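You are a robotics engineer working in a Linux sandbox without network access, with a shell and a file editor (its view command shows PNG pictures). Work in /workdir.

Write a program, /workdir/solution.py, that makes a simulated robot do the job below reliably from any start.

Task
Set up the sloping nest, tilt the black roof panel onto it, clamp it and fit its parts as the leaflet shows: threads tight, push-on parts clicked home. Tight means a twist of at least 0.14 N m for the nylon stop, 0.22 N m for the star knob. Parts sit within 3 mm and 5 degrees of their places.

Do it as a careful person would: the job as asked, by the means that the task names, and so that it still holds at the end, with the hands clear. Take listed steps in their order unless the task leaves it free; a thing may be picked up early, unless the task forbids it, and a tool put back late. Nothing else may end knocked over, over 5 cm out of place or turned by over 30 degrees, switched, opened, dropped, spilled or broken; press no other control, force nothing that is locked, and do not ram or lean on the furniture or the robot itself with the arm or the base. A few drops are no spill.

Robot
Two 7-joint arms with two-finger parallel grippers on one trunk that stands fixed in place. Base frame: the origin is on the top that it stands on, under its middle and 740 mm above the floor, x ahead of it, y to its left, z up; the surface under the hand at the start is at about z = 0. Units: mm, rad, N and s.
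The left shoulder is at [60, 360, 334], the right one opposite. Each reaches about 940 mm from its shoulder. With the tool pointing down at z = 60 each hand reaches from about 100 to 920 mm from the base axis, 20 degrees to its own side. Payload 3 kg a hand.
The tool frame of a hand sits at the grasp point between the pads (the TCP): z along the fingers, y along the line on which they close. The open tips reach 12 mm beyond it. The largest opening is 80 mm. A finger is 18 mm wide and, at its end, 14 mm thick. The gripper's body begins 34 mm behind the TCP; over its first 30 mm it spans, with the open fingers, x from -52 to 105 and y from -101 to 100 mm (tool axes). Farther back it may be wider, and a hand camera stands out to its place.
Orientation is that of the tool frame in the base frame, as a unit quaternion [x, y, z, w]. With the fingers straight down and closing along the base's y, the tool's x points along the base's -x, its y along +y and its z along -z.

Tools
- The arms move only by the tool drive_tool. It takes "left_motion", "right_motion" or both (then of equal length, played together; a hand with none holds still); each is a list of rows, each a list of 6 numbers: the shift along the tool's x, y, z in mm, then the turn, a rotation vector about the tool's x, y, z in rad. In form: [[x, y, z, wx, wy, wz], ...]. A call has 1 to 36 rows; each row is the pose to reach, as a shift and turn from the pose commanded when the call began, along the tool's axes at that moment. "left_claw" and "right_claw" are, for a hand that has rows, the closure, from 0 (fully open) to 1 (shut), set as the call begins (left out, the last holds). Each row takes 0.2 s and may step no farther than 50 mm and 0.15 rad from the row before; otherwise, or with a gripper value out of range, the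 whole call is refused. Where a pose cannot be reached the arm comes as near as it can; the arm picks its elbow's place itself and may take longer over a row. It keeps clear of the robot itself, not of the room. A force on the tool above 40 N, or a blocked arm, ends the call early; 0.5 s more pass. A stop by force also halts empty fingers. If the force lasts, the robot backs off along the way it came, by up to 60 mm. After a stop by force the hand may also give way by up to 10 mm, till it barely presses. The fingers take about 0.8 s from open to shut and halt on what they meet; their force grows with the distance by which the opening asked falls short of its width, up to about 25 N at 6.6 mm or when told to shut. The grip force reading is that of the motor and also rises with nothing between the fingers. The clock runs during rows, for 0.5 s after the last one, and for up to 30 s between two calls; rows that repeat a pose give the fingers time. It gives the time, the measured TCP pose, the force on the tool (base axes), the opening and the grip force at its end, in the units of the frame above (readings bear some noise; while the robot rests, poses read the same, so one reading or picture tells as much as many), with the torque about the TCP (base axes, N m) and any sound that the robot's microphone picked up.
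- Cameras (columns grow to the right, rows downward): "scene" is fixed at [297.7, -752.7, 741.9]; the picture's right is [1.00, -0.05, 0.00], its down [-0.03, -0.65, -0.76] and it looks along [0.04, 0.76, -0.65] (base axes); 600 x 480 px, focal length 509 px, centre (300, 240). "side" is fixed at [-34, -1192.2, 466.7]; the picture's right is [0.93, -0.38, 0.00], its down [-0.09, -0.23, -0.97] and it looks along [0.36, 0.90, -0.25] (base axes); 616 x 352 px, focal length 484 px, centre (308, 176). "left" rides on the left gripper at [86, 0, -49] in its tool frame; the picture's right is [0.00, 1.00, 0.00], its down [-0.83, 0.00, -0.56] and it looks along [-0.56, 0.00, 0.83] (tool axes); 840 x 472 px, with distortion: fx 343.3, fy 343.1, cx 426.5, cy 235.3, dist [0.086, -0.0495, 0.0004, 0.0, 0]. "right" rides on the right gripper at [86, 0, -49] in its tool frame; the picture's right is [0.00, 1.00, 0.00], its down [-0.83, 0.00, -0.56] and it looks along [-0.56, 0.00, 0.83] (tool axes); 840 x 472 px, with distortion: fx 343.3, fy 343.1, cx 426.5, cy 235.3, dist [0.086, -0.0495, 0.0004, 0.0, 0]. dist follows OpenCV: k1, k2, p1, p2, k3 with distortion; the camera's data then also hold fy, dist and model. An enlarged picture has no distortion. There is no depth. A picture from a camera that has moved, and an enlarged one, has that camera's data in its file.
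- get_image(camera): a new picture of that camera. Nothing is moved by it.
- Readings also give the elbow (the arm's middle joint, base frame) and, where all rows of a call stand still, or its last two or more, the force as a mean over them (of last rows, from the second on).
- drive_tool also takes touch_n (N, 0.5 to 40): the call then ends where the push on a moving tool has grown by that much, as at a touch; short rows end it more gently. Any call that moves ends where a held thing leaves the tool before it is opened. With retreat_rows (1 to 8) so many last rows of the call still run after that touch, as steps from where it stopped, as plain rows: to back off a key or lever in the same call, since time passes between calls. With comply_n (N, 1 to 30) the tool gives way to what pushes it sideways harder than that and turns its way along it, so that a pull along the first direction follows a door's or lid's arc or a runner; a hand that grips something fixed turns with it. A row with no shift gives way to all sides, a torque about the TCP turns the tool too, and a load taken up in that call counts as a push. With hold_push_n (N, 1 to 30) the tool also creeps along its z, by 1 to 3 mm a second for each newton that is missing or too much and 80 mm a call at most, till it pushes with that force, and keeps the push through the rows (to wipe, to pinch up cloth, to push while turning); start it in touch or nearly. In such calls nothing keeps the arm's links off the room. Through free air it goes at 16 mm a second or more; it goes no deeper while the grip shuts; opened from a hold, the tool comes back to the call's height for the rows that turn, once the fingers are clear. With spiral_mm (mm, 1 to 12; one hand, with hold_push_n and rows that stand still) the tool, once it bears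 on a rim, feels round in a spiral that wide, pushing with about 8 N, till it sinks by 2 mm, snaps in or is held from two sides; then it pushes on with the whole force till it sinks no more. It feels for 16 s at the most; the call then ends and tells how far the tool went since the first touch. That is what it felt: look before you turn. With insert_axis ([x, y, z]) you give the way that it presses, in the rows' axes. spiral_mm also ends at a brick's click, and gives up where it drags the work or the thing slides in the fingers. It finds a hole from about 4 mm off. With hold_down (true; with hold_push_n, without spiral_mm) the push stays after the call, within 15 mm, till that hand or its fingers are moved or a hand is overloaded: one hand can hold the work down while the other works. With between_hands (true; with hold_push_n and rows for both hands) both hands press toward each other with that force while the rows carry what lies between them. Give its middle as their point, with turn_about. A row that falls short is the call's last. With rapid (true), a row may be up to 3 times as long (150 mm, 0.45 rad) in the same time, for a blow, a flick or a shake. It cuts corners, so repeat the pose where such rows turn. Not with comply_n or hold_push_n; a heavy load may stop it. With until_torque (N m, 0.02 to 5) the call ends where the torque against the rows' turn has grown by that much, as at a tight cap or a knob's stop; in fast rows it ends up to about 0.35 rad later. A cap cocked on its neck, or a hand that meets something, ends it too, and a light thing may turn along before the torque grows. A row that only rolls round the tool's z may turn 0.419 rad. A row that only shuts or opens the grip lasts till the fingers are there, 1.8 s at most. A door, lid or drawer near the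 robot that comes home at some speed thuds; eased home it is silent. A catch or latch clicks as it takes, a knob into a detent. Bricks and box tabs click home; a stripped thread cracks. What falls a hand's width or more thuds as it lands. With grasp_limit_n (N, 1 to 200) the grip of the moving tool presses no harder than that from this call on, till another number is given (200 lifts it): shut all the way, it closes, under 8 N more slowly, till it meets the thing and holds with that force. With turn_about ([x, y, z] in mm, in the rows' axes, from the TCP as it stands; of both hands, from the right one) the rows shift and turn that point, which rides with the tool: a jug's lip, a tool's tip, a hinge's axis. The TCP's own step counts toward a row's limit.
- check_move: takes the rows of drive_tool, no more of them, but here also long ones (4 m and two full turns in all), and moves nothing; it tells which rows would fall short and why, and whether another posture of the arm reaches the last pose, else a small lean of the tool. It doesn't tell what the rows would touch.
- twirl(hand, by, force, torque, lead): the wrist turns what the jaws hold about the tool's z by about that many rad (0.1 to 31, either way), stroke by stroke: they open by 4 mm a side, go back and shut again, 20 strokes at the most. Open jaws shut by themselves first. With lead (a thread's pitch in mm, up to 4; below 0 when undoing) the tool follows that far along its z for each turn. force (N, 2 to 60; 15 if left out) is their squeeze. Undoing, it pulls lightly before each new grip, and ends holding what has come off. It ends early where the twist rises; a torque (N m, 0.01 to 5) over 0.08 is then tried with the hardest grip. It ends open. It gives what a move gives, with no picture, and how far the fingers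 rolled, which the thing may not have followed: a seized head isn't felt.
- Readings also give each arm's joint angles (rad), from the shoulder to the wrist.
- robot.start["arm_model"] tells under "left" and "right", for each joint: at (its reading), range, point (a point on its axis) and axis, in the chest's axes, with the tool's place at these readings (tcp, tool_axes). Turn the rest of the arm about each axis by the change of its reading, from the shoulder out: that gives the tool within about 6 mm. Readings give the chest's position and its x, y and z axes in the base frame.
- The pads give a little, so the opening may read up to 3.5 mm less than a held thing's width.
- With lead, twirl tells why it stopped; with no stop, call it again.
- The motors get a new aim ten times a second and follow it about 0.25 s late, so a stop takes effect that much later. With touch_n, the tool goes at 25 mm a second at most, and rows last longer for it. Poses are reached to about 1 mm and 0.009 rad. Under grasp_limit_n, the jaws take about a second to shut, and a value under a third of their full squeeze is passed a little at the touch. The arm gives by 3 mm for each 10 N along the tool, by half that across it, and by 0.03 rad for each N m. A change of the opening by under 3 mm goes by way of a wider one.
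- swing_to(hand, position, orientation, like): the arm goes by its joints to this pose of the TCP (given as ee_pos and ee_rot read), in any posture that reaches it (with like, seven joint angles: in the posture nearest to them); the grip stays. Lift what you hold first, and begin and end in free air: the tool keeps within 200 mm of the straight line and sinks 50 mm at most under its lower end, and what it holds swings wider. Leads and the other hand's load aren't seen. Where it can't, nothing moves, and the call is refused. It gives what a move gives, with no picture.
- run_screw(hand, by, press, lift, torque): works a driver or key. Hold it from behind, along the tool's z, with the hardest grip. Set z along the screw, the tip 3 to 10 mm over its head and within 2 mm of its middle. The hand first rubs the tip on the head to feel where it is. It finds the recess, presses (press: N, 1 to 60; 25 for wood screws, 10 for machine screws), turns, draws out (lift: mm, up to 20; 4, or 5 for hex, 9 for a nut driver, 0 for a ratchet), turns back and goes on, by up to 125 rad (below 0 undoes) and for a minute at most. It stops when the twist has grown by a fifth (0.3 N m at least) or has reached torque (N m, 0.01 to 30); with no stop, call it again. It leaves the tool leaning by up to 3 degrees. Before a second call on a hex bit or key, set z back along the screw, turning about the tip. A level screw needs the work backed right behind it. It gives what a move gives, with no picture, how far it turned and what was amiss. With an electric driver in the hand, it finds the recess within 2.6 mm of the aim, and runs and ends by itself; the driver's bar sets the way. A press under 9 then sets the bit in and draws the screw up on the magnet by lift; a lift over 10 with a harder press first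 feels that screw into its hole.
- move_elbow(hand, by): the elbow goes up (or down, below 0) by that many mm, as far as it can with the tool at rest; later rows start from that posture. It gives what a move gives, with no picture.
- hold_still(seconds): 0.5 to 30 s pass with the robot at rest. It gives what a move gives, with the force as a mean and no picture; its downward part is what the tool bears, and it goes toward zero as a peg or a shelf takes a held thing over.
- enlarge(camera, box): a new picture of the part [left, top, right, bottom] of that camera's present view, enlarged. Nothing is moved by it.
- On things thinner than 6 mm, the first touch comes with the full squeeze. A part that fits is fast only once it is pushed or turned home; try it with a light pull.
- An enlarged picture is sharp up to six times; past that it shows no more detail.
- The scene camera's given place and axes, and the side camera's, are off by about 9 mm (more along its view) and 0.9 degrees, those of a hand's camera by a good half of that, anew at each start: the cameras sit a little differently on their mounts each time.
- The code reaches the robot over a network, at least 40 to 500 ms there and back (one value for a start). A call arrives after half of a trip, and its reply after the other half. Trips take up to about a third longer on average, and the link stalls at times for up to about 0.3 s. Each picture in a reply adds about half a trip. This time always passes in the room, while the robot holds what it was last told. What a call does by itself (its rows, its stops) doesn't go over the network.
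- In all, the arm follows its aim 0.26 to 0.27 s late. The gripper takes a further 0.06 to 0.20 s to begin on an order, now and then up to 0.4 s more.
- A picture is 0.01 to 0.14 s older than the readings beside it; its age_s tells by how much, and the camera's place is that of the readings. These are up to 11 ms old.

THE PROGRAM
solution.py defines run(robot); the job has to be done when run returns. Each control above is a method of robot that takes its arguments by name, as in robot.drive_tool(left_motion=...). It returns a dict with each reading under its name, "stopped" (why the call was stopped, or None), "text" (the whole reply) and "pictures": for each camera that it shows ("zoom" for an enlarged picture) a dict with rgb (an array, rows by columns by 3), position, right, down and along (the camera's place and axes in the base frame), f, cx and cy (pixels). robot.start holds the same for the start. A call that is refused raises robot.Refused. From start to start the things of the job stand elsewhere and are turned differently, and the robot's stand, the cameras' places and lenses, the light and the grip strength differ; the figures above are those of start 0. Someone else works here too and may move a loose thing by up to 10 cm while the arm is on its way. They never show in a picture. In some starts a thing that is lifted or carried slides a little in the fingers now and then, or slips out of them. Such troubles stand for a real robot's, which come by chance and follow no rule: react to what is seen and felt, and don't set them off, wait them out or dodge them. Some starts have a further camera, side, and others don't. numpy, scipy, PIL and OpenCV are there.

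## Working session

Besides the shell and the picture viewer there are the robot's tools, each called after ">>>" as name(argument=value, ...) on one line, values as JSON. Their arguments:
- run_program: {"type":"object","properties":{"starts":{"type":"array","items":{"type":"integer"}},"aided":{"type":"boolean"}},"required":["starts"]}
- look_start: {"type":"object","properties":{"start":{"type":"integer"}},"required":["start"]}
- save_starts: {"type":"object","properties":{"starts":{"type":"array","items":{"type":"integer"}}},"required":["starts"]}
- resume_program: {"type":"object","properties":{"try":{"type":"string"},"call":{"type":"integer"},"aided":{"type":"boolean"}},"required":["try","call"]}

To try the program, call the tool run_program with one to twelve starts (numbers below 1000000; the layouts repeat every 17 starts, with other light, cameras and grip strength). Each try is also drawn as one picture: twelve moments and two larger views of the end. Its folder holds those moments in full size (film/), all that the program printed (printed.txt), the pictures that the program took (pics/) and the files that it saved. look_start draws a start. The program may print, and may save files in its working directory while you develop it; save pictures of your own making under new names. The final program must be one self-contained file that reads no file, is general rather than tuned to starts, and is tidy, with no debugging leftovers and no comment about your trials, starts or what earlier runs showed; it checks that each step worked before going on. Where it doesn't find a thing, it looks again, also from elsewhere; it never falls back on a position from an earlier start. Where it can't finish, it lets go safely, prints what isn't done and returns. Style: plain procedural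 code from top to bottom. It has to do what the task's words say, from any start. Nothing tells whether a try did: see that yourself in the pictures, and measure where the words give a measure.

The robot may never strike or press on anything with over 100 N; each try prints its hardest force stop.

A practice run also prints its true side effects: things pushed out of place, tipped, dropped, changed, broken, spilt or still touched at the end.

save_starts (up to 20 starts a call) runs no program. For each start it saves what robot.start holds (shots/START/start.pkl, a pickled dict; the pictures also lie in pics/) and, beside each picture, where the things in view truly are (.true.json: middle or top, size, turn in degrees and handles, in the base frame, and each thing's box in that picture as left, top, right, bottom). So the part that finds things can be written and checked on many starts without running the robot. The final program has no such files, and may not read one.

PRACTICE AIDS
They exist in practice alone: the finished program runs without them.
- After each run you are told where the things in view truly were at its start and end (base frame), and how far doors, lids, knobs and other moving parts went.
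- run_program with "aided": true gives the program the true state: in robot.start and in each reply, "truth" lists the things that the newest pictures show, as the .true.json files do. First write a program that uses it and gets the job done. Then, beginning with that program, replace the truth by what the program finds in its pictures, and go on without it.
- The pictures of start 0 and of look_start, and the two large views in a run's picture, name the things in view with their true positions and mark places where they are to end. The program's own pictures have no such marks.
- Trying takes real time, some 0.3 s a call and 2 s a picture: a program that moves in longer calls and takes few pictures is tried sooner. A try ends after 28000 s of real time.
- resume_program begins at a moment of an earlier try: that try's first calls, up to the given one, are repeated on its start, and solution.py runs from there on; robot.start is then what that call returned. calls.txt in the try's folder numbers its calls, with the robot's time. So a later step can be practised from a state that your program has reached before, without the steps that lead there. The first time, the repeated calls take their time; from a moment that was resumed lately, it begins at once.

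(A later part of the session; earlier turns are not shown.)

```bash
cd /workdir && cat src/6_grasps.py
```

```text
# ---------------------------------------------------------------- planning a grasp

SPARE = 10  # how much wider than a part the fingers open
SPARE_CRAMPED = 6
ON_END = turn("x", -90)  # a motor on its side is too long to span, so it is stood on its end first
BARRED = 1000  # the least cost of a way that is not open
# Twists of the upper arm and the forearm: relaxed, with the elbow swung aside, and with the wrist flipped over.
RELAXED = [(0, 0)]
SWUNG = RELAXED + [(0.7, 0), (1.3, 0), (-0.7, 0)]
CONTORTED = SWUNG + [(0, 2.6), (0.5, 2.6), (-0.5, -2.6)]


def hover(pose):
    """Where the tool waits and looks before it goes down to a pose."""
    return shift(*40 * ground(pose[:3, 3])[:3, 2]) @ pose @ shift(0, 0, -30)


def hover_over(kind, place):
    """Where a held part waits before it goes into its place."""
    return shift(0, 0, 25) @ place @ shift(0, 0, KINDS[kind]["entry"] + 10)


def grasp_on(kind, yaw=0, tilt=0, height=0):
    """The tool's pose in the frame of a part that it holds."""
    y, heights = KINDS[kind]["grip"]
    return shift(0, y, max(height, heights[0] + min(abs(tilt) / 7, 3))) @ turn("z", 90 + yaw) @ turn("y", 180 + tilt)


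def yaw_of(grasp):
    return np.degrees(np.arctan2(-grasp[1, 1], -grasp[0, 1]))


def askew(grasp):
    """Whether the fingers hold a part otherwise than by its sides."""
    return abs(grasp[2, 1]) > 0.15


def load_box(kind, grasp):
    """The x, y and z ranges that a held part takes up in the tool's frame."""
    points = moved(inv(grasp), KINDS[kind]["shape"]["point"])
    return np.c_[points.min(0), points.max(0)].ravel()


def load_of(kind, grasp):
    """A close box round a held part, and its pose in the tool's frame."""
    axes = turn("z", yaw_of(grasp))
    return load_box(kind, axes), inv(grasp) @ axes


def width_of(kind, grasp):
    return np.ptp(load_box(kind, grasp)[2:4])


def suits_hand(kind, grasp):
    """Whether a stout section of a part lies between the pads, and all of it clear of the gripper's body."""
    form, quarter = KINDS[kind]["shape"], width_of(kind, grasp) / 4
    between = moved(grasp, [(0, -quarter, 6), (0, quarter, 6)])
    return (min(outside(body, between).max() for body in form["solids"]) < 1
            and box_gaps(HAND_BODY, moved(inv(grasp), form["cloud"])).min() > 3)


def finger_gap(part, goal, width):
    """How near the open fingers come to a part on their way in to a goal."""
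    cloud, way_in = moved(part["pose"], KINDS[part["kind"]]["shape"]["cloud"]), (hover(goal) - goal)[:3, 3]
    passed = np.concatenate([cloud - share * way_in for share in (0, 0.12, 0.25, 0.4)])
    return box_gaps(finger_boxes(width)[:2], moved(inv(goal), passed)).min()


def off_ground(pose):
    """A tool pose lifted as far as the fingertips need to clear the surface under them."""
    surface = ground(pose[:3, 3])
    lowest = moved(inv(surface) @ pose, [(-9, 0, 12), (9, 0, 12)])[:, 2].min()
    return shift(*surface[:3, 2] * max(0, 2.5 - lowest)) @ pose


def way_gap(goal, start, width, around):
    """The least gap that a hand leaves on its way in to a goal, up to 20 mm."""
    gap = 20
    for share in (0, 0.3, 0.6, 1, 0.15, 0.45, 0.8):
        if gap > 1.5:
            gap = min(gap, hand_gap(goal + share * (start - goal), width, around, tips=2.5))
    return gap


def approaches(hand, goals, hovers, width, ignored=None, manners=SWUNG):
    """For ways in from hovering poses to goals: the posture to hover in, and the way's cost."""
    goals, hovers, around = np.array(goals), np.array(hovers), surroundings(ignored)
    gaps = np.array([way_gap(*way, around) for way in zip(goals, hovers, np.broadcast_to(width, len(goals)))])
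    best, costs = np.zeros((len(goals), 7)), 2.0 * BARRED - gaps
    for manner in manners:
        i = np.flatnonzero((gaps > 1.5) & (costs > 1.5))
        if len(i):
            postures, slack = postures_for(hand, hovers[i], manner)
            finals, final_slack = solve(hand, goals[i], postures)
            others = parked(other(hand), wrist_of(goals[i]))
            room = np.minimum(arm_gaps(hand, postures, others, around), arm_gaps(hand, finals, others, around))
            slack = np.where(np.abs(finals - postures).max(1) < 0.8, np.minimum(slack, final_slack), -1)
            cost = (12 / np.clip(room, 1, 40) + 0.15 / np.clip(slack, 0.01, 0.5) + 0.8 * norm(manner)
                    + 0.05 * np.abs(postures - joints(hand)).max(1))
            lack = np.maximum(1.5 - room, 0) + 200 * np.maximum(0.04 - slack, 0)
            cost = np.where(lack > 0, BARRED + lack, cost)
            better = cost < costs[i]
            best[i[better]], costs[i[better]] = postures[better], cost[better]
    return best, costs + 10 / np.maximum(gaps, 1)


def taking(hand, part, goals, width, manners=SWUNG):
    """The approaches to tool poses on the bench; those like one that has failed cost more."""
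    postures, costs = approaches(hand, goals, [hover(goal) for goal in goals], width, part, manners)
    return postures, costs + [repeats(hand, goal) for goal in goals]


def placing(hand, kind, places, grasps):
    """The approaches to places with a part in some grasps; for a thread, a straight or cramped wrist costs more."""
    goals = [place @ grasp for place, grasp in zip(places, grasps)]
    hovers = [hover_over(kind, place) @ grasp for place, grasp in zip(places, grasps)]
    postures, costs = approaches(hand, goals, hovers, width_of(kind, grasps[0]) + SPARE)
    if "torque" in KINDS[kind]:
        squared = [place @ grasp_on(kind, yaw_of(grasp)) for place, grasp in zip(places, grasps)]
        screwing, slack = solve(hand, squared, postures)
        costs += 3 * (np.abs(screwing[:, 5]) < 0.3) + 4 * (slack < 0.15)
    return postures, costs + [repeats(hand, goal) for goal in goals]


def repeats(hand, goal):
    return sum(3 for by, pose in job["failed"] if by == hand and np.less(apart(goal, pose), (25, 22)).all())


def plan_direct(parts, place, most=10):
    """The best way, if any costs less than most, to take one of some parts straight to a place."""
    kind, best = parts[0]["kind"], None
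    alike, heights = KINDS[kind]["alike"], KINDS[kind]["grip"][1]
    yaws = sorted({(yaw + flip) % 360 for yaw in alike for flip in (0, 180)})
    for tilt, height, hand in product((0, -15, 15, -30, 30), heights, HANDS):
        extra = abs(tilt) / 30 + 0.4 * heights.index(height) + effort(hand, place[:3, 3]) / 1000
        if most < extra + 3:
            continue
        grasps = [grasp_on(kind, yaw, tilt, height) for yaw in yaws]
        width = width_of(kind, grasps[0]) + SPARE
        ends = placing(hand, kind, [place] * len(yaws), grasps)[1]
        ends = extra + np.array([min(ends[yaws.index((yaw + step) % 360)] for step in alike) for yaw in yaws])
        for part in parts:
            if part["pose"][2, 2] > 0.7 and ends.min() + 1.1 < most:
                postures, costs = taking(hand, part, [part["pose"] @ grasp for grasp in grasps], width)
                i = np.argmin(costs + ends)
                if costs[i] + ends[i] < most:
                    most = costs[i] + ends[i]
                    best = dict(part=part, hand=hand, grasp=grasps[i], skew=np.eye(4), width=width,
                                posture=postures[i], direct=True)
    return best


def level_in(part):
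    """The axes of the surface under a part, at the part's middle and in its frame."""
    return inv(part["pose"]) @ frame(ground(middle_of(part))[:3, :3], middle_of(part))


def holds(part, by_sides):
    """Frames in a part along whose y the fingers can close as it lies: across its sides, or its ends and corners."""
    kind, level = part["kind"], level_in(part)
    yaws = sorted({(yaw + quarter) % 360 for yaw in KINDS[kind]["alike"] for quarter in (0, 90, 180, 270)})
    frames = ([grasp_on(kind, yaw) @ DOWN for yaw in yaws] if by_sides
              else [level @ turn("z", heading) for heading in range(0, 360, 10)])
    return [hold for hold in frames
            if abs(hold[:3, 1] @ level[:3, 2]) < 0.14 and width_of(kind, hold) < 80 - SPARE_CRAMPED]


def drawn_grasp(part, frames, draw):
    """The grasp for some drawn numbers, and its skew: how far out of square the fingers are until they shut."""
    hold, (tilt, higher, along, roll, twist) = frames[int(draw[0])], draw[1:]
    along *= np.abs(load_box(part["kind"], hold)[:2]).min()
    grasp = hold @ shift(along, 0, higher + min(abs(tilt) / 7, 3)) @ turn("y", 180 + tilt)
    return inv(part["pose"]) @ off_ground(part["pose"] @ grasp), turn("xz", (roll, twist))


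def plan_any(part, by_sides, rounds):
    """The best way, if any, to take a part at all; it draws grasps at random, then again round the best ones."""
    kind, frames, best, least = part["kind"], holds(part, by_sides), None, BARRED
    top = np.eye(4) if by_sides else level_in(part) if holds(part, True) else inv(ON_END)  # what is to be up next
    heights, least_tilt = KINDS[kind]["grip"][1], max(0, lean(top, level_in(part)) - 50)
    tipped, lowest, tilt_cost = (180, -heights[0] - 7, 0.15) if least_tilt else (53, 0, 0.05)
    highest, aside = (heights[-1] + 2 - heights[0], 0.35) if by_sides else (8, 1.3)
    low, high = np.array([(-tipped, tipped), (lowest, highest), (-aside, aside), (-12, 12), (-10, 10)]).T
    for hand in sorted(HANDS, key=lambda hand: effort(hand, middle_of(part))):
        if not frames or least < 5:
            break
        draws = np.c_[job["dice"].integers(len(frames), size=900), job["dice"].uniform(low, high, (900, 5))]
        for _ in range(rounds):
            grasps, skews = np.array([drawn_grasp(part, frames, draw) for draw in draws]).swapaxes(0, 1)
            usable = [lean(part["pose"] @ grasp, DOWN) < 55 and suits_hand(kind, grasp) for grasp in grasps]
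            if not any(usable):
                break
            draws, grasps, skews = draws[usable], grasps[usable], skews[usable]
            goals, widths = part["pose"] @ grasps @ skews, [width_of(kind, grasp) + SPARE_CRAMPED for grasp in grasps]
            postures, costs = taking(hand, part, goals, widths, CONTORTED)
            costs += np.abs(draws[:, 2:]) @ (0.12, 1.5, 0.06, 0.04) - 0.07 * draws[:, 2]
            costs += [tilt_cost * (lean(grasp, top @ DOWN) - least_tilt) + (width - 30) / (40 if by_sides else 5)
                      + 2 * max(0, 1.5 - finger_gap(part, goal, width))
                      for grasp, goal, width in zip(grasps, goals, widths)]
            i = np.argmin(costs)
            if costs[i] < least:
                least = costs[i]
                best = dict(part=part, hand=hand, grasp=grasps[i], skew=skews[i], width=widths[i],
                            posture=postures[i], direct=False)
            if costs[i] < 6:
                break
            draws = draws[np.argsort(costs)]
            best_of_each_hold = np.sort(np.unique(draws[:, 0], return_index=True)[1])
            draws = np.repeat(np.r_[draws[:8], draws[best_of_each_hold[:14]]], 8, 0)
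            scatter = np.outer(np.arange(len(draws)) % 8 / 5, (5, 1.5, 0.14, 3, 5))
            draws[:, 1:] = np.clip(job["dice"].normal(draws[:, 1:], scatter), low, high)
    return best


def plan_pick(parts, place):
    """How to take one of some parts straight to its place, or else to set it down first, or a part that hems it in."""
    def distance(known):
        return min(norm(middle_of(known) - middle_of(part)) for part in parts)

    neighbours = sorted((known for known in job["loose"] if 0 < distance(known) < 110), key=distance)
    plan = plan_direct(parts, place)
    for some, rounds in ((parts, 6), (parts, 30), (neighbours, 6), (parts, 40)):
        for by_sides, part in product((True, False), some):
            plan = plan or plan_any(part, by_sides, rounds)
    return plan


def open_spots():
    """Some places on the bench, far apart, that have room around them and that both hands reach well."""
    spots, taken = grid((1, 0, 0), 240, (0, 1, 0), 420, 20) + (400, -120, 0), surroundings()[0] * (1, 1, 0)
    room = np.array([norm(taken - spot, axis=1).min() for spot in spots])
    x, y, _ = moved(NEST_RISE @ inv(job["nest"]), spots).T
    merit = np.where((room < 45) | ((x > -140) & (y > -240)), -np.inf, np.minimum(room, 120))
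    for hand in HANDS:
        distance = norm(spots[:, :2] - job["arm"][hand]["point"][0, :2], axis=1)
        merit -= 0.7 * np.abs(distance - np.clip(distance, 340, 720))
    chosen = []
    while len(chosen) < 5 and merit.max() > -np.inf:
        chosen.append(spots[merit.argmax()])
        merit[norm(spots - chosen[-1], axis=1) < 70] = -np.inf
    return chosen


def releases(kind, grasp):
    """Ways to let a held part go, upright first: its pose then, perhaps leaning a little, and the one it drops into."""
    if askew(grasp):
        poses = [resting(kind, turn("y", 180 + tilt) @ inv(grasp)) for tilt in (0, -15, 15, -30, 30, -45, 45)]
        poses.sort(key=lambda pose: round(moved(pose, KINDS[kind]["shape"]["middle"])[2]))
        return [(pose, pose) for pose in [resting(kind, ON_END)] * (kind == "motor") + poses]
    tilt, ways = lean(grasp, DOWN), []
    axis = np.copysign(1, grasp[2, 0]) * grasp[:3, 1]  # tipping the part about it brings the hand upright
    for quarter, share in product((0, 90, 180), (0, 0.3, 0.6)):
        rest = resting(kind, from_row(np.r_[0, 0, 0, -np.radians(quarter) * axis]))
        points = moved(rest, KINDS[kind]["shape"]["point"])
        footing = np.ptp(points[points[:, 2] < 1] @ np.cross(axis, (0, 0, 1)))
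        safe = share * min(50, np.degrees(np.arctan(footing / points[:, 2].max())))
        if safe <= abs(tilt - quarter) < safe + 70:
            angle = quarter + np.sign(tilt - quarter) * safe
            ways.append((resting(kind, from_row(np.r_[0, 0, 0, -np.radians(angle) * axis])), rest))
    return ways


def can_right(part, grasp):
    """Whether a hand could take a part that is laid down from a grasp by its sides and near its top, to turn it up."""
    tilt, (up_x, up_y) = lean(part["pose"], np.eye(4)) - 48, part["pose"][2, :2]
    yaw = np.degrees(np.arctan2(up_x, -up_y)) if askew(grasp) else yaw_of(grasp)
    grasps = [grasp_on(part["kind"], yaw + flip, side * tilt) for flip, side in product((0, 180), (-1, 1))]
    goals, width = [off_ground(part["pose"] @ grasp) for grasp in grasps], width_of(part["kind"], grasps[0]) + SPARE
    return any(taking(hand, None, goals, width)[1].min() < 6 for hand in HANDS)


def plan_rest(hand, kind, grasp, place):
    """How, if at all, to set a held part down for a better grasp: the part as it will lie, tool pose and posture."""
    fallback, spots, cloud = None, open_spots(), surroundings()[0]
    for release, rest in releases(kind, grasp):
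        for spot in spots:
            seats = [shift(*spot) @ turn("z", heading) for heading in range(0, 360, 30)]
            goals = [off_ground(seat @ release @ grasp) for seat in seats]
            postures, costs = taking(hand, None, goals, width_of(kind, grasp) + SPARE)
            usable = [i for i in np.argsort(costs) if costs[i] < 8
                      and box_gaps([load_box(kind, np.eye(4))], moved(inv(seats[i] @ rest), cloud)).min() > 15]
            for i in usable[:1 if len(KINDS[kind]["alike"]) > 2 else None]:
                part = dict(kind=kind, pose=seats[i] @ rest)
                fallback = fallback or (part, goals[i], postures[i])
                if place is None or (plan_direct([part], place, 8) if rest[2, 2] > 0.7 else can_right(part, grasp)):
                    return part, goals[i], postures[i]
        if fallback:
            break
    return fallback


def plan_strokes(hand, kind, place):
    """The turns about a stud, from as its part is held, between which the hand has room; None if it has all round."""
    arm, around, rolls = job["arm"][hand], surroundings(), np.arange(-180, 181, 15)
    goals = np.array([place @ turn("z", -roll) @ grasp_on(kind) for roll in rolls])
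    seeds = joints(hand) + np.outer(np.radians(rolls), np.eye(7)[6]) * (arm["axis"][6] @ arm["tool"][:3, 2])
    postures, slack = solve(hand, goals, seeds)
    room = np.minimum(arm_gaps(hand, postures, joints(other(hand)), around),
                      [hand_gap(goal, width_of(kind, grasp_on(kind)) + SPARE, around, tips=2.5) for goal in goals])
    if room[slack > 0].min(initial=99) > 6 and (slack > 0.1).mean() > 0.75:
        return None
    room = np.where(np.abs(postures - seeds)[:, 6] < 2, np.minimum(room, 60 * slack), -99)
    for least, steps in ((6, 8), (6, 4), (2, 4), (-np.inf, 2)):
        spans = [room[i:i + steps + 1].min() for i in range(len(rolls) - steps)]
        first = np.argmax(np.minimum(spans, 20) - np.abs(rolls[:-steps]) / 100)
        if spans[first] > least:
            break
    return rolls[first], rolls[first + steps]
```

```bash
cd /workdir && cat src/7_handling.py src/8_panel.py src/9_run.py
```

```text
# ---------------------------------------------------------------- taking and carrying a part

def forget(part):
    job["loose"] = [known for known in job["loose"] if known is not part]


def bore_seen(pose, picture):
    """Whether a picture shows a dark bore in a part's underside: 1 or -1, and 0 if that side faces away."""
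    if unit(moved(inv(pose), picture["eye"][:3, 3]))[2] > -0.3:
        return 0
    middle, rim = (np.median(sample(picture, picture["tone"], moved(pose, circle(r, 0)["corners"]))) for r in (2, 5.6))
    return 1 if rim - middle > 15 else -1


def confirm(part, picture):
    """A loose part's pose as a near picture shows it, perhaps end for end; None if it is no longer there."""
    kind, screens = part["kind"], screens_at(middle_of(part), part)
    form = KINDS[kind]["shape"]
    if in_sight(picture, moved(part["pose"], form["cloud"]), screens).mean() < 0.3:
        return part["pose"]
    pivot = part["pose"] @ level_in(part)
    spin = 0 if KINDS[kind]["alike"] is ROUND and abs(lean(part["pose"], pivot) - 90) > 80 else 15
    freedom = (3, 3, 0.02, 0.02, 0.02, spin / 2 + 0.01)
    poses = [pivot @ turn("z", angle) @ inv(pivot) @ part["pose"] for angle in range(-spin, spin + 1, 3)]
    guesses = likely_poses(form, poses, grid(pivot[:3, 0], 8, pivot[:3, 1], 8, 0.8), picture, 0.8, 2, screens)
    pose, match = fit_part(kind, guesses + [part["pose"]], [picture], freedom, pivot, screens)
    reverse, reverse_match = fit_part(kind, [pose @ shift(0, 0, 2 * form["middle"][2]) @ DOWN], [picture], freedom,
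                                      pivot, screens)
    if max(match, reverse_match) < 0.45:
        return None
    if kind in ("rest pad", "nylon stop", "rail buffer"):  # their ends differ by little but the bore
        match += 0.4 * (bore_seen(pose, picture) - bore_seen(reverse, picture))
    return reverse if reverse_match > match + 0.08 else pose


def pick(plan):
    """Takes a loose part as planned and lifts it; tells whether it is in the hand."""
    part, hand, aim = plan["part"], plan["hand"], plan["grasp"] @ plan["skew"]
    planned = part["pose"]
    make_room(hand, planned @ aim)
    set_fingers(hand, plan["width"])
    if not travel(hand, plan["posture"]) or not can_reach(hand, planned @ aim):
        job["failed"].append((hand, planned @ aim))
        return False
    pose = confirm(part, photograph(hand))
    if pose is not None:
        part["pose"], goal = pose, pose @ aim
        if lean(planned, pose) > 90:
            return False
        reach(hand, hover(goal), 2)
        if (drive(hand, goal + 0.45 * (hover(goal) - goal), 5, touch_n=6) and drive(hand, goal, 5, touch_n=6)
                and reach(hand, goal, touch_n=6)):
            set_fingers(hand, 0)
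        drive(hand, hover(goal), 10)
    forget(part)
    if not holding(hand):
        job["failed"].append((hand, planned @ aim))
        job["lost_at"] = middle_of(part)
    return holding(hand)


def in_hand(hand, kind, grasp):
    """The grasp on a held part, corrected by what the hand's camera shows."""
    form, now = KINDS[kind]["shape"], tool(hand)
    expected = now @ inv(grasp)
    picture = photograph(hand, np.concatenate([moved(expected, form["cloud"]) + slid * now[:3, 2] for slid in (0, 25)]))
    poses = [now @ turn("y", tilt) @ inv(grasp) for tilt in range(-48, 49, 4)]
    guesses = likely_poses(form, poses, grid(now[:3, 0], 24, now[:3, 2], 24, 1) + 14 * now[:3, 2], picture, 0.7, 4)
    pose, match = fit_part(kind, guesses + [expected], [picture], (2, 0.5, 2, 0.5, 4, 0.5), now, [])
    if match < 0.45:
        return grasp
    square = shift(*moved(pose - expected, form["middle"])) @ expected
    square, square_match = fit_part(kind, [square, expected], [picture], (2, 0.5, 2, 0.05, 0.05, 0.05), now, [])
    if match - square_match < 0.35 - apart(pose, expected)[1] / 80:  # a slight tilt hardly shows from this side
        pose = square
    sight = unit(moved(pose, form["middle"]) - picture["eye"][:3, 3])  # a small shift along it is mostly error
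    return inv(shift(*-0.7 * sight * np.clip(moved(pose - expected, form["middle"]) @ sight, -2.5, 2.5)) @ pose) @ now


def carry(hand, kind, grasp, place):
    """Brings a held part over its place; gives the place turned as the part will go in, or None."""
    places = [place @ turn("z", step) for step in KINDS[kind]["alike"]]
    for _ in range(3):
        postures, costs = placing(hand, kind, places, [grasp] * len(places))
        i = np.argmin(costs)
        if costs[i] >= BARRED:
            break
        make_room(hand, places[i] @ grasp)
        if travel(hand, postures[i], load_of(kind, grasp)) and can_reach(hand, places[i] @ grasp):
            return places[i]
        if not holding(hand):
            break
        job["failed"].append((hand, places[i] @ grasp))
    return None


def set_down(hand, kind, grasp, place):
    """Stands a held part on a free spot of the bench, from where it can be taken better; tells whether it did."""
    for _ in range(4):
        grasp = in_hand(hand, kind, grasp)
        plan = plan_rest(hand, kind, grasp, place)
        if plan is None:
            break
        part, goal, posture = plan
        make_room(hand, goal)
        arrived = travel(hand, posture, load_of(kind, grasp))
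        if arrived and drive(hand, shift(0, 0, 25) @ goal, 5, touch_n=4):
            drive(hand, shift(0, 0, -6) @ goal, 2.5, touch_n=3)
        if not holding(hand):
            return False
        if arrived:
            set_fingers(hand, opening(hand) + 2 * SPARE)
            drive(hand, hover(tool(hand)), 12)
            job["loose"].append(part)
            return True
        job["failed"].append((hand, goal))
    raise RuntimeError(f"no spot was found to set the {kind} down")


# ---------------------------------------------------------------- fitting a part

def height_over(place, pose):
    return (inv(place) @ pose)[2, 3]


def insert(hand, kind, grasp, place):
    """Lowers a held part into its place and pushes it home; tells whether it went in."""
    spec, held = KINDS[kind], inv(grasp)
    axis, deep = (-held[:3, 2]).tolist(), spec["entry"] - 3.5 if "torque" in spec else 2.5
    snaps = job["heard"]["snap"]
    if not reach(hand, place @ shift(0, 0, spec["entry"] + 4) @ grasp, 0.8, 5, touch_n=6):
        return False
    drive(hand, place @ shift(0, 0, -2) @ grasp, 2, touch_n=4)
    for push in (dict(hold_push_n=10), dict(hold_push_n=12), dict(hold_push_n=18, spiral_mm=4), dict(hold_push_n=24)):
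        if not holding(hand) or height_over(place, tool(hand) @ held) < -8:
            break
        if "spiral_mm" not in push or height_over(place, tool(hand) @ held) > deep:
            if "held from two sides" in stay(hand, 10, insert_axis=axis, **push)["text"]:
                deep += 3
        if job["heard"]["snap"] > snaps if "snaps" in spec else height_over(place, tool(hand) @ held) < deep:
            return norm((inv(place) @ tool(hand) @ held)[:2, 3]) < 6
    return False


def as_held(hand, place):
    """A round part's place, turned so that the fingers close along its x."""
    return place @ turn("z", yaw_of(inv(place) @ tool(hand)))


def tighten(hand, kind, place):
    """Screws down the part under the open fingers until it twice withstands its torque; tells whether it did."""
    spec, place, roll, turns, jolts, withstood = KINDS[kind], as_held(hand, place), 0, 0, 0, 0
    stroke = plan_strokes(hand, kind, place @ shift(0, 0, 3))
    first, last = stroke or (0, 720)
    while withstood < 2 and turns < 12 and jolts < 12:
        height = max(1, spec["entry"] - 4 - PITCH * turns) + 2 * (jolts % 3)
        *passed, goal = [place @ shift(0, 0, height) @ turn("z", -angle) @ grasp_on(kind)
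                         for angle in np.linspace(roll, first, abs(roll - first) // 90 + 2)[1:]]
        if not (all(drive(hand, pose, 45) for pose in passed) and reach(hand, goal, 1.2, 45)):
            break
        text = command("twirl", hand=hand, by=0.5 if withstood else float(np.radians(last - first)), force=20,
                       torque=spec["torque"], lead=PITCH)["text"]
        if "hold nothing" in text:
            break
        if "passed its limit" in text or holding(hand):
            set_fingers(hand, width_of(kind, grasp_on(kind)) + SPARE)
            jolts += 1
        else:
            turns += (last - first) / 360
        place, roll = (place, last) if stroke else (as_held(hand, place), 0)
        withstood = withstood + 1 if "rose to the torque" in text else 0
    return withstood == 2


def retighten(hand, kind, place):
    """Brings an open hand to a threaded part that sits on its stud, and tightens it; tells whether it did."""
    grasp, places = grasp_on(kind), [place @ shift(0, 0, 25) @ turn("z", step) for step in ROUND]
    postures, costs = placing(hand, kind, places, [grasp] * len(places))
    over = places[np.argmin(costs)] @ shift(0, 0, 25) @ grasp
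    make_room(hand, over)
    set_fingers(hand, width_of(kind, grasp) + SPARE)
    if costs.min() >= BARRED or not travel(hand, postures[np.argmin(costs)]):
        return False
    tight = reach(hand, over) and drive(hand, over @ shift(0, 0, 43), 5, touch_n=6) and tighten(hand, kind, place)
    withdraw(hand, kind, place)
    return tight


def withdraw(hand, kind, place):
    """Draws the hand straight back from a place, and then up."""
    start = inv(place) @ tool(hand)
    drive(hand, place @ shift(0, 0, 30) @ start, 5)
    drive(hand, hover_over(kind, place) @ shift(0, 0, 10) @ start, 12)


def aligned(pictures):
    """Wide pictures with their cameras' poses trimmed, so that a laid panel appears just where it is known to lie."""
    for picture in pictures if job["laid"] else []:
        pose, support = fit_panel([job["panel"]], [picture], (5, 5, 5, 2, 2, 2))
        if support > 0.6:
            picture["eye"] = job["panel"] @ inv(pose) @ picture["eye"]
    return pictures


def height_seen(part, pictures):
    """How far over its place some pictures show a part: 0 if it sits there, None if it is not there at all."""
    kind, place, screens = part["kind"], part["pose"], screens_at(middle_of(part), part)
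    matches = {}
    for height in (0, 4, 7, 10, 13):
        guesses = [place @ shift(0, 0, height) @ turn("z", spin)
                   for spin in (range(0, 60, 10) if kind == "star knob" else (0,))]
        match = fit_part(kind, guesses, pictures, (1, 1, 0.05, 0.2, 0.2, 3), place, screens)[1]
        matches[height] = match - 0.15 * (height > 0)
    height = max(matches, key=matches.get)
    return height if matches[height] > 0.38 else None


def seated(kind, height):
    """Whether a part seen at some height is home; of a push-on part's last millimetres, its click tells more."""
    return height in ((0, 4) if "snaps" in KINDS[kind] else (0,))


def fasten(hand, kind, grasp, place):
    """Fastens the part that a hand holds over its place and lets go; tells whether it felt as it should."""
    if kind == "rail slider":  # it goes in clear of the buffer and runs down the rail to it
        place = shift(*6 * job["panel"][:3, 0]) @ place
    for _ in range(3):
        seen = in_hand(hand, kind, grasp)
        if np.greater(apart(seen, grasp), (9, 15)).any():
            break
        if insert(hand, kind, seen, place):
            set_fingers(hand, width_of(kind, grasp) + SPARE)
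            fast = "torque" not in KINDS[kind] or tighten(hand, kind, place)
            withdraw(hand, kind, place)
            return fast
        job["failed"].append((hand, place @ grasp))
        withdraw(hand, kind, place)
        if not holding(hand):
            break
    return False


def press(part):
    """Presses on the top of a fitted part with shut fingers."""
    spec = KINDS[part["kind"]]
    top = part["pose"] @ shift(0, spec["grip"][0] / 2, spec["shape"]["point"][:, 2].max())
    for tilt, hand in product((0, 15, -15), sorted(HANDS, key=lambda hand: effort(hand, top[:3, 3]))):
        goals = [top @ turn("yz", (180 + tilt, yaw)) @ shift(0, 0, -12) for yaw in ROUND]
        postures, costs = taking(hand, part, goals, 0)
        goal, posture = goals[np.argmin(costs)], postures[np.argmin(costs)]
        if costs.min() > 8:
            continue
        make_room(hand, goal)
        set_fingers(hand, 0)
        if travel(hand, posture) and can_reach(hand, goal):
            reach(hand, shift(*8 * top[:3, 2]) @ goal, pace=5, touch_n=6)
            drive(hand, shift(*-4 * top[:3, 2]) @ goal, 2, touch_n=4)
            if unclicked() > 0:
                stay(hand, 8, hold_push_n=14, insert_axis=(-top[:3, 2] @ goal[:3, :3]).tolist())
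            drive(hand, hover(goal), 6)
            break


def unclicked():
    """How many of the fitted push-on parts were heard to pop out, and not to snap in again."""
    return sum("snaps" in KINDS[part["kind"]] for part in job["fitted"]) - job["heard"]["snap"] + job["heard"]["pop"]


def press_home(point):
    """While a push-on part is out of its click, presses on those that lie open, the nearest to a point first."""
    covered = ["rest pad"] if job["laid"] else []
    for part in sorted(job["fitted"], key=lambda part: norm(middle_of(part) - point)):
        if unclicked() > 0 and "snaps" in KINDS[part["kind"]] and part["kind"] not in covered:
            press(part)


def fit(kind, place):
    """Finds a part, brings it to its place, fastens it and sees that it sits there."""
    for _ in range(30):
        if job["lost_at"] is not None or not any(part["kind"] == kind for part in job["loose"]):
            survey()
        parts = [part for part in job["loose"] if part["kind"] == kind]
        plan = parts and plan_pick(parts, place)
        if not plan:
            raise RuntimeError(f"a {kind} " + ("lies where no hand can take it" if parts else "was not found"))
        if not pick(plan):
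            continue
        hand, grasp = plan["hand"], plan["grasp"]
        turned = carry(hand, kind, grasp, place) if plan["direct"] else None
        fast = turned is not None and fasten(hand, kind, grasp, turned)
        if holding(hand):
            if set_down(hand, plan["part"]["kind"], grasp, place if plan["part"]["kind"] == kind else None):
                continue
        elif turned is not None:
            part = dict(kind=kind, pose=turned)
            height = height_seen(part, [photograph(hand, moved(turned, KINDS[kind]["shape"]["cloud"]))])
            if height != 0:
                height = height_seen(part, aligned(nest_views()))
            if height is not None and not fast and "torque" in KINDS[kind]:
                if not (retighten(other(hand), kind, turned) or retighten(hand, kind, turned)):
                    raise RuntimeError(f"a {kind} could not be tightened")
                fast, height = True, height_seen(part, aligned(nest_views()))
            if fast and seated(kind, height):
                job["fitted"].append(part)
                press_home(middle_of(part))
                return
            if height is not None:
                job["loose"].append(dict(kind=kind, pose=turned @ shift(0, 0, height)))
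                continue
        job["lost_at"] = tool(hand)[:3, 3]
    raise RuntimeError(f"a {kind} could not be fitted")


# ---------------------------------------------------------------- the panel

# One finger on the motor's dowel and one on the high edge: the firm hold that is nearest to the panel's middle.
PANEL_GRASP = shift(44, 19, 6.3) @ turn("y", 6) @ turn("z", -90) @ DOWN @ shift(0, 30.5, -12)
PANEL_WIDTH = 61


def panel_in_place(pictures):
    """Measures the panel's pose on the nest; tells whether it lies where it should."""
    place = job["nest"] @ PANEL_PLACE
    pose, support = fit_panel([place], pictures, (5, 5, 5, 2, 2, 2))
    if support < 0.6:
        return False
    job["panel"] = pose
    return np.less(apart(pose, place), (2.5, 1.5)).all()


def plan_panel():
    """A hand and a grasp that suit the panel both where it lies and on the nest, and the posture to begin in."""
    for manners, hand, flip in product((RELAXED, SWUNG), HANDS, (0, 180)):
        grasp = PANEL_GRASP @ turn("z", flip)
        goals = [pose @ grasp @ shift(0, 0, -15) for pose in (job["panel"], job["nest"] @ PANEL_PLACE)]
        postures, costs = taking(hand, PANEL, goals, PANEL_WIDTH + SPARE, manners)
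        if np.less(costs, (BARRED, BARRED + 10)).all() and np.ptp(postures[:, 6]) < np.pi:
            return hand, grasp, postures[0]
    raise RuntimeError("the roof panel lies where no hand can take it")


def lift_panel(hand, grasp, posture):
    """Takes hold of the panel and lifts it a little; tells whether it is in the hand."""
    make_room(hand, job["nest"] @ PANEL_PLACE @ grasp)
    set_fingers(hand, PANEL_WIDTH + SPARE)
    if not travel(hand, posture):
        raise RuntimeError("the roof panel is out of reach")
    pose, support = fit_panel([job["panel"]], [photograph(hand)], (2, 2, 1, 0.3, 0.3, 1))
    if support < 0.55 or not reach(hand, pose @ grasp @ shift(0, 0, -15), pace=5, touch_n=6):
        return False
    drive(hand, pose @ grasp @ shift(0, 0, 2), 1.5, touch_n=2.5)
    if apart(tool(hand), pose @ grasp)[0] < 3.5:
        set_fingers(hand, 0)
    if abs(opening(hand) - PANEL_WIDTH) > 3:
        return False
    return drive(hand, pose @ shift(0, 0, 15), 3, grasp) and holding(hand)


def carry_panel(hand, grasp):
    """Turns and tilts the held panel beside or above the nest, then brings it over the pads; tells whether it did."""
    start, nest = tool(hand) @ inv(grasp), job["nest"]
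    aside, from_nest = nest @ shift(60, 430, 80), inv(nest) @ start
    if from_nest[1, 3] > 300:
        height = start[2, 3] + 100 - moved(start, PANEL["cloud"])[:, 2].min()
        way = [(frame(start[:3, :3], (*aside[:2, 3], height)), 10), (aside, 18), (nest @ shift(60, 0, 80), 14)]
    else:
        rise = max(0, 78 - moved(from_nest, PANEL["cloud"])[:, 2].min()) / nest[2, 2]
        way = [(shift(0, 0, rise) @ start, 5), (nest @ shift(30, 0, 80), 10)]
    way.append((nest @ shift(6, 0, 72), 10))
    return all(drive(hand, pose, pace, grasp) and holding(hand) for pose, pace in way)


def lay_panel(hand, grasp):
    """Lowers the held panel between the clamp posts onto the pads and against the stops."""
    place, expected = job["nest"] @ PANEL_PLACE, tool(hand) @ inv(grasp)
    pose, support = fit_panel([expected], [photograph(hand, moved(expected, PANEL["cloud"]))], (2, 2, 2, 2, 2, 2))
    grasp = inv(pose) @ tool(hand) if support > 0.55 else grasp
    reach(hand, place @ shift(3, 0, 36) @ grasp, 0.7, 6)
    drive(hand, place @ shift(2.5, 0, 4), 3, grasp, touch_n=4)
    drive(hand, place @ shift(0.3, 0, 2), 1, grasp, touch_n=4)
    drive(hand, place @ shift(0, 0, -3), 1, grasp, touch_n=6)


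def place_panel():
    """Tilts the panel onto the nest and sees that it lies against the stops."""
    for _ in range(6):
        hand, grasp, posture = plan_panel()
        carried = lift_panel(hand, grasp, posture) and carry_panel(hand, grasp)
        if carried:
            lay_panel(hand, grasp)
        elif holding(hand):
            lower(hand)
        set_fingers(hand, PANEL_WIDTH + SPARE)
        drive(hand, hover(tool(hand)), 12)
        if carried:
            job["panel"] = job["nest"] @ PANEL_PLACE
            job["laid"] = panel_in_place(nest_views())
            if job["laid"]:
                return
        find_panel()
    raise RuntimeError("the roof panel could not be laid on the nest")


# ---------------------------------------------------------------- the job

def begin(robot):
    start = robot.start
    job.clear()
    job.update(robot=robot, readings=start, nest=None, panel=None, laid=False, loose=[], fitted=[], lost_at=None,
               heard=dict(snap=0, pop=0), grey={}, shut={}, failed=[], dice=np.random.default_rng(0),
               arm={hand: read_arm(start, hand) for hand in HANDS},
               mount_error={hand: np.eye(4) for hand in HANDS})
    job["mount"] = {hand: inv(tool(hand)) @ camera_pose(start["pictures"][hand]) for hand in HANDS}
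    job["lens"] = {hand: dict(f=picture["f"], cx=picture["cx"], cy=picture["cy"], size=picture["rgb"].shape[1::-1])
                   for hand, picture in start["pictures"].items()}


def build():
    """Goes through the leaflet's steps, and looks the finished module over."""
    find_nest()
    calibrate()
    find_panel()
    survey()
    for kind, place in NEST_STEPS:
        fit(kind, job["nest"] @ place)
    place_panel()
    for kind, place in CLAMP_STEPS:
        fit(kind, job["nest"] @ place)
    if not panel_in_place(nest_views()):
        raise RuntimeError("the roof panel shifted while it was clamped")
    for kind, place in PANEL_STEPS:
        fit(kind, job["panel"] @ place)
    pictures = nest_views()
    if not panel_in_place(pictures):
        raise RuntimeError("the roof panel shifted while its parts were fitted")
    if unclicked() > 0:
        raise RuntimeError("a push-on part popped out and did not click home again")
    pictures = aligned(pictures)
    for part in job["fitted"]:
        if part["kind"] != "rest pad" and not seated(part["kind"], height_seen(part, pictures)):
            raise RuntimeError(f"a {part['kind']} was not seen in its place at the last look")


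def stand_clear(hand):
    """Puts down whatever a hand still holds, and takes the arm out of the way."""
    if holding(hand):
        lower(hand)
        set_fingers(hand, opening(hand) + 2 * SPARE)
        drive(hand, hover(tool(hand)), 12)
    if job["nest"] is not None:
        travel(hand, parked(hand, job["nest"][:3, 3])[0])


def run(robot):
    begin(robot)
    try:
        build()
        print("The module is built.")
    except (RuntimeError, robot.Refused) as trouble:
        steps = NEST_STEPS + [("roof panel", PANEL_PLACE)] + CLAMP_STEPS + PANEL_STEPS
        remaining = [kind for kind, _ in steps[len(job["fitted"]) + job["laid"]:]]
        print(f"Not finished: {trouble}. Not fitted: {', '.join(remaining) or 'nothing'}.")
    for hand in sorted(HANDS, key=holding, reverse=True):
        stand_clear(hand)
```

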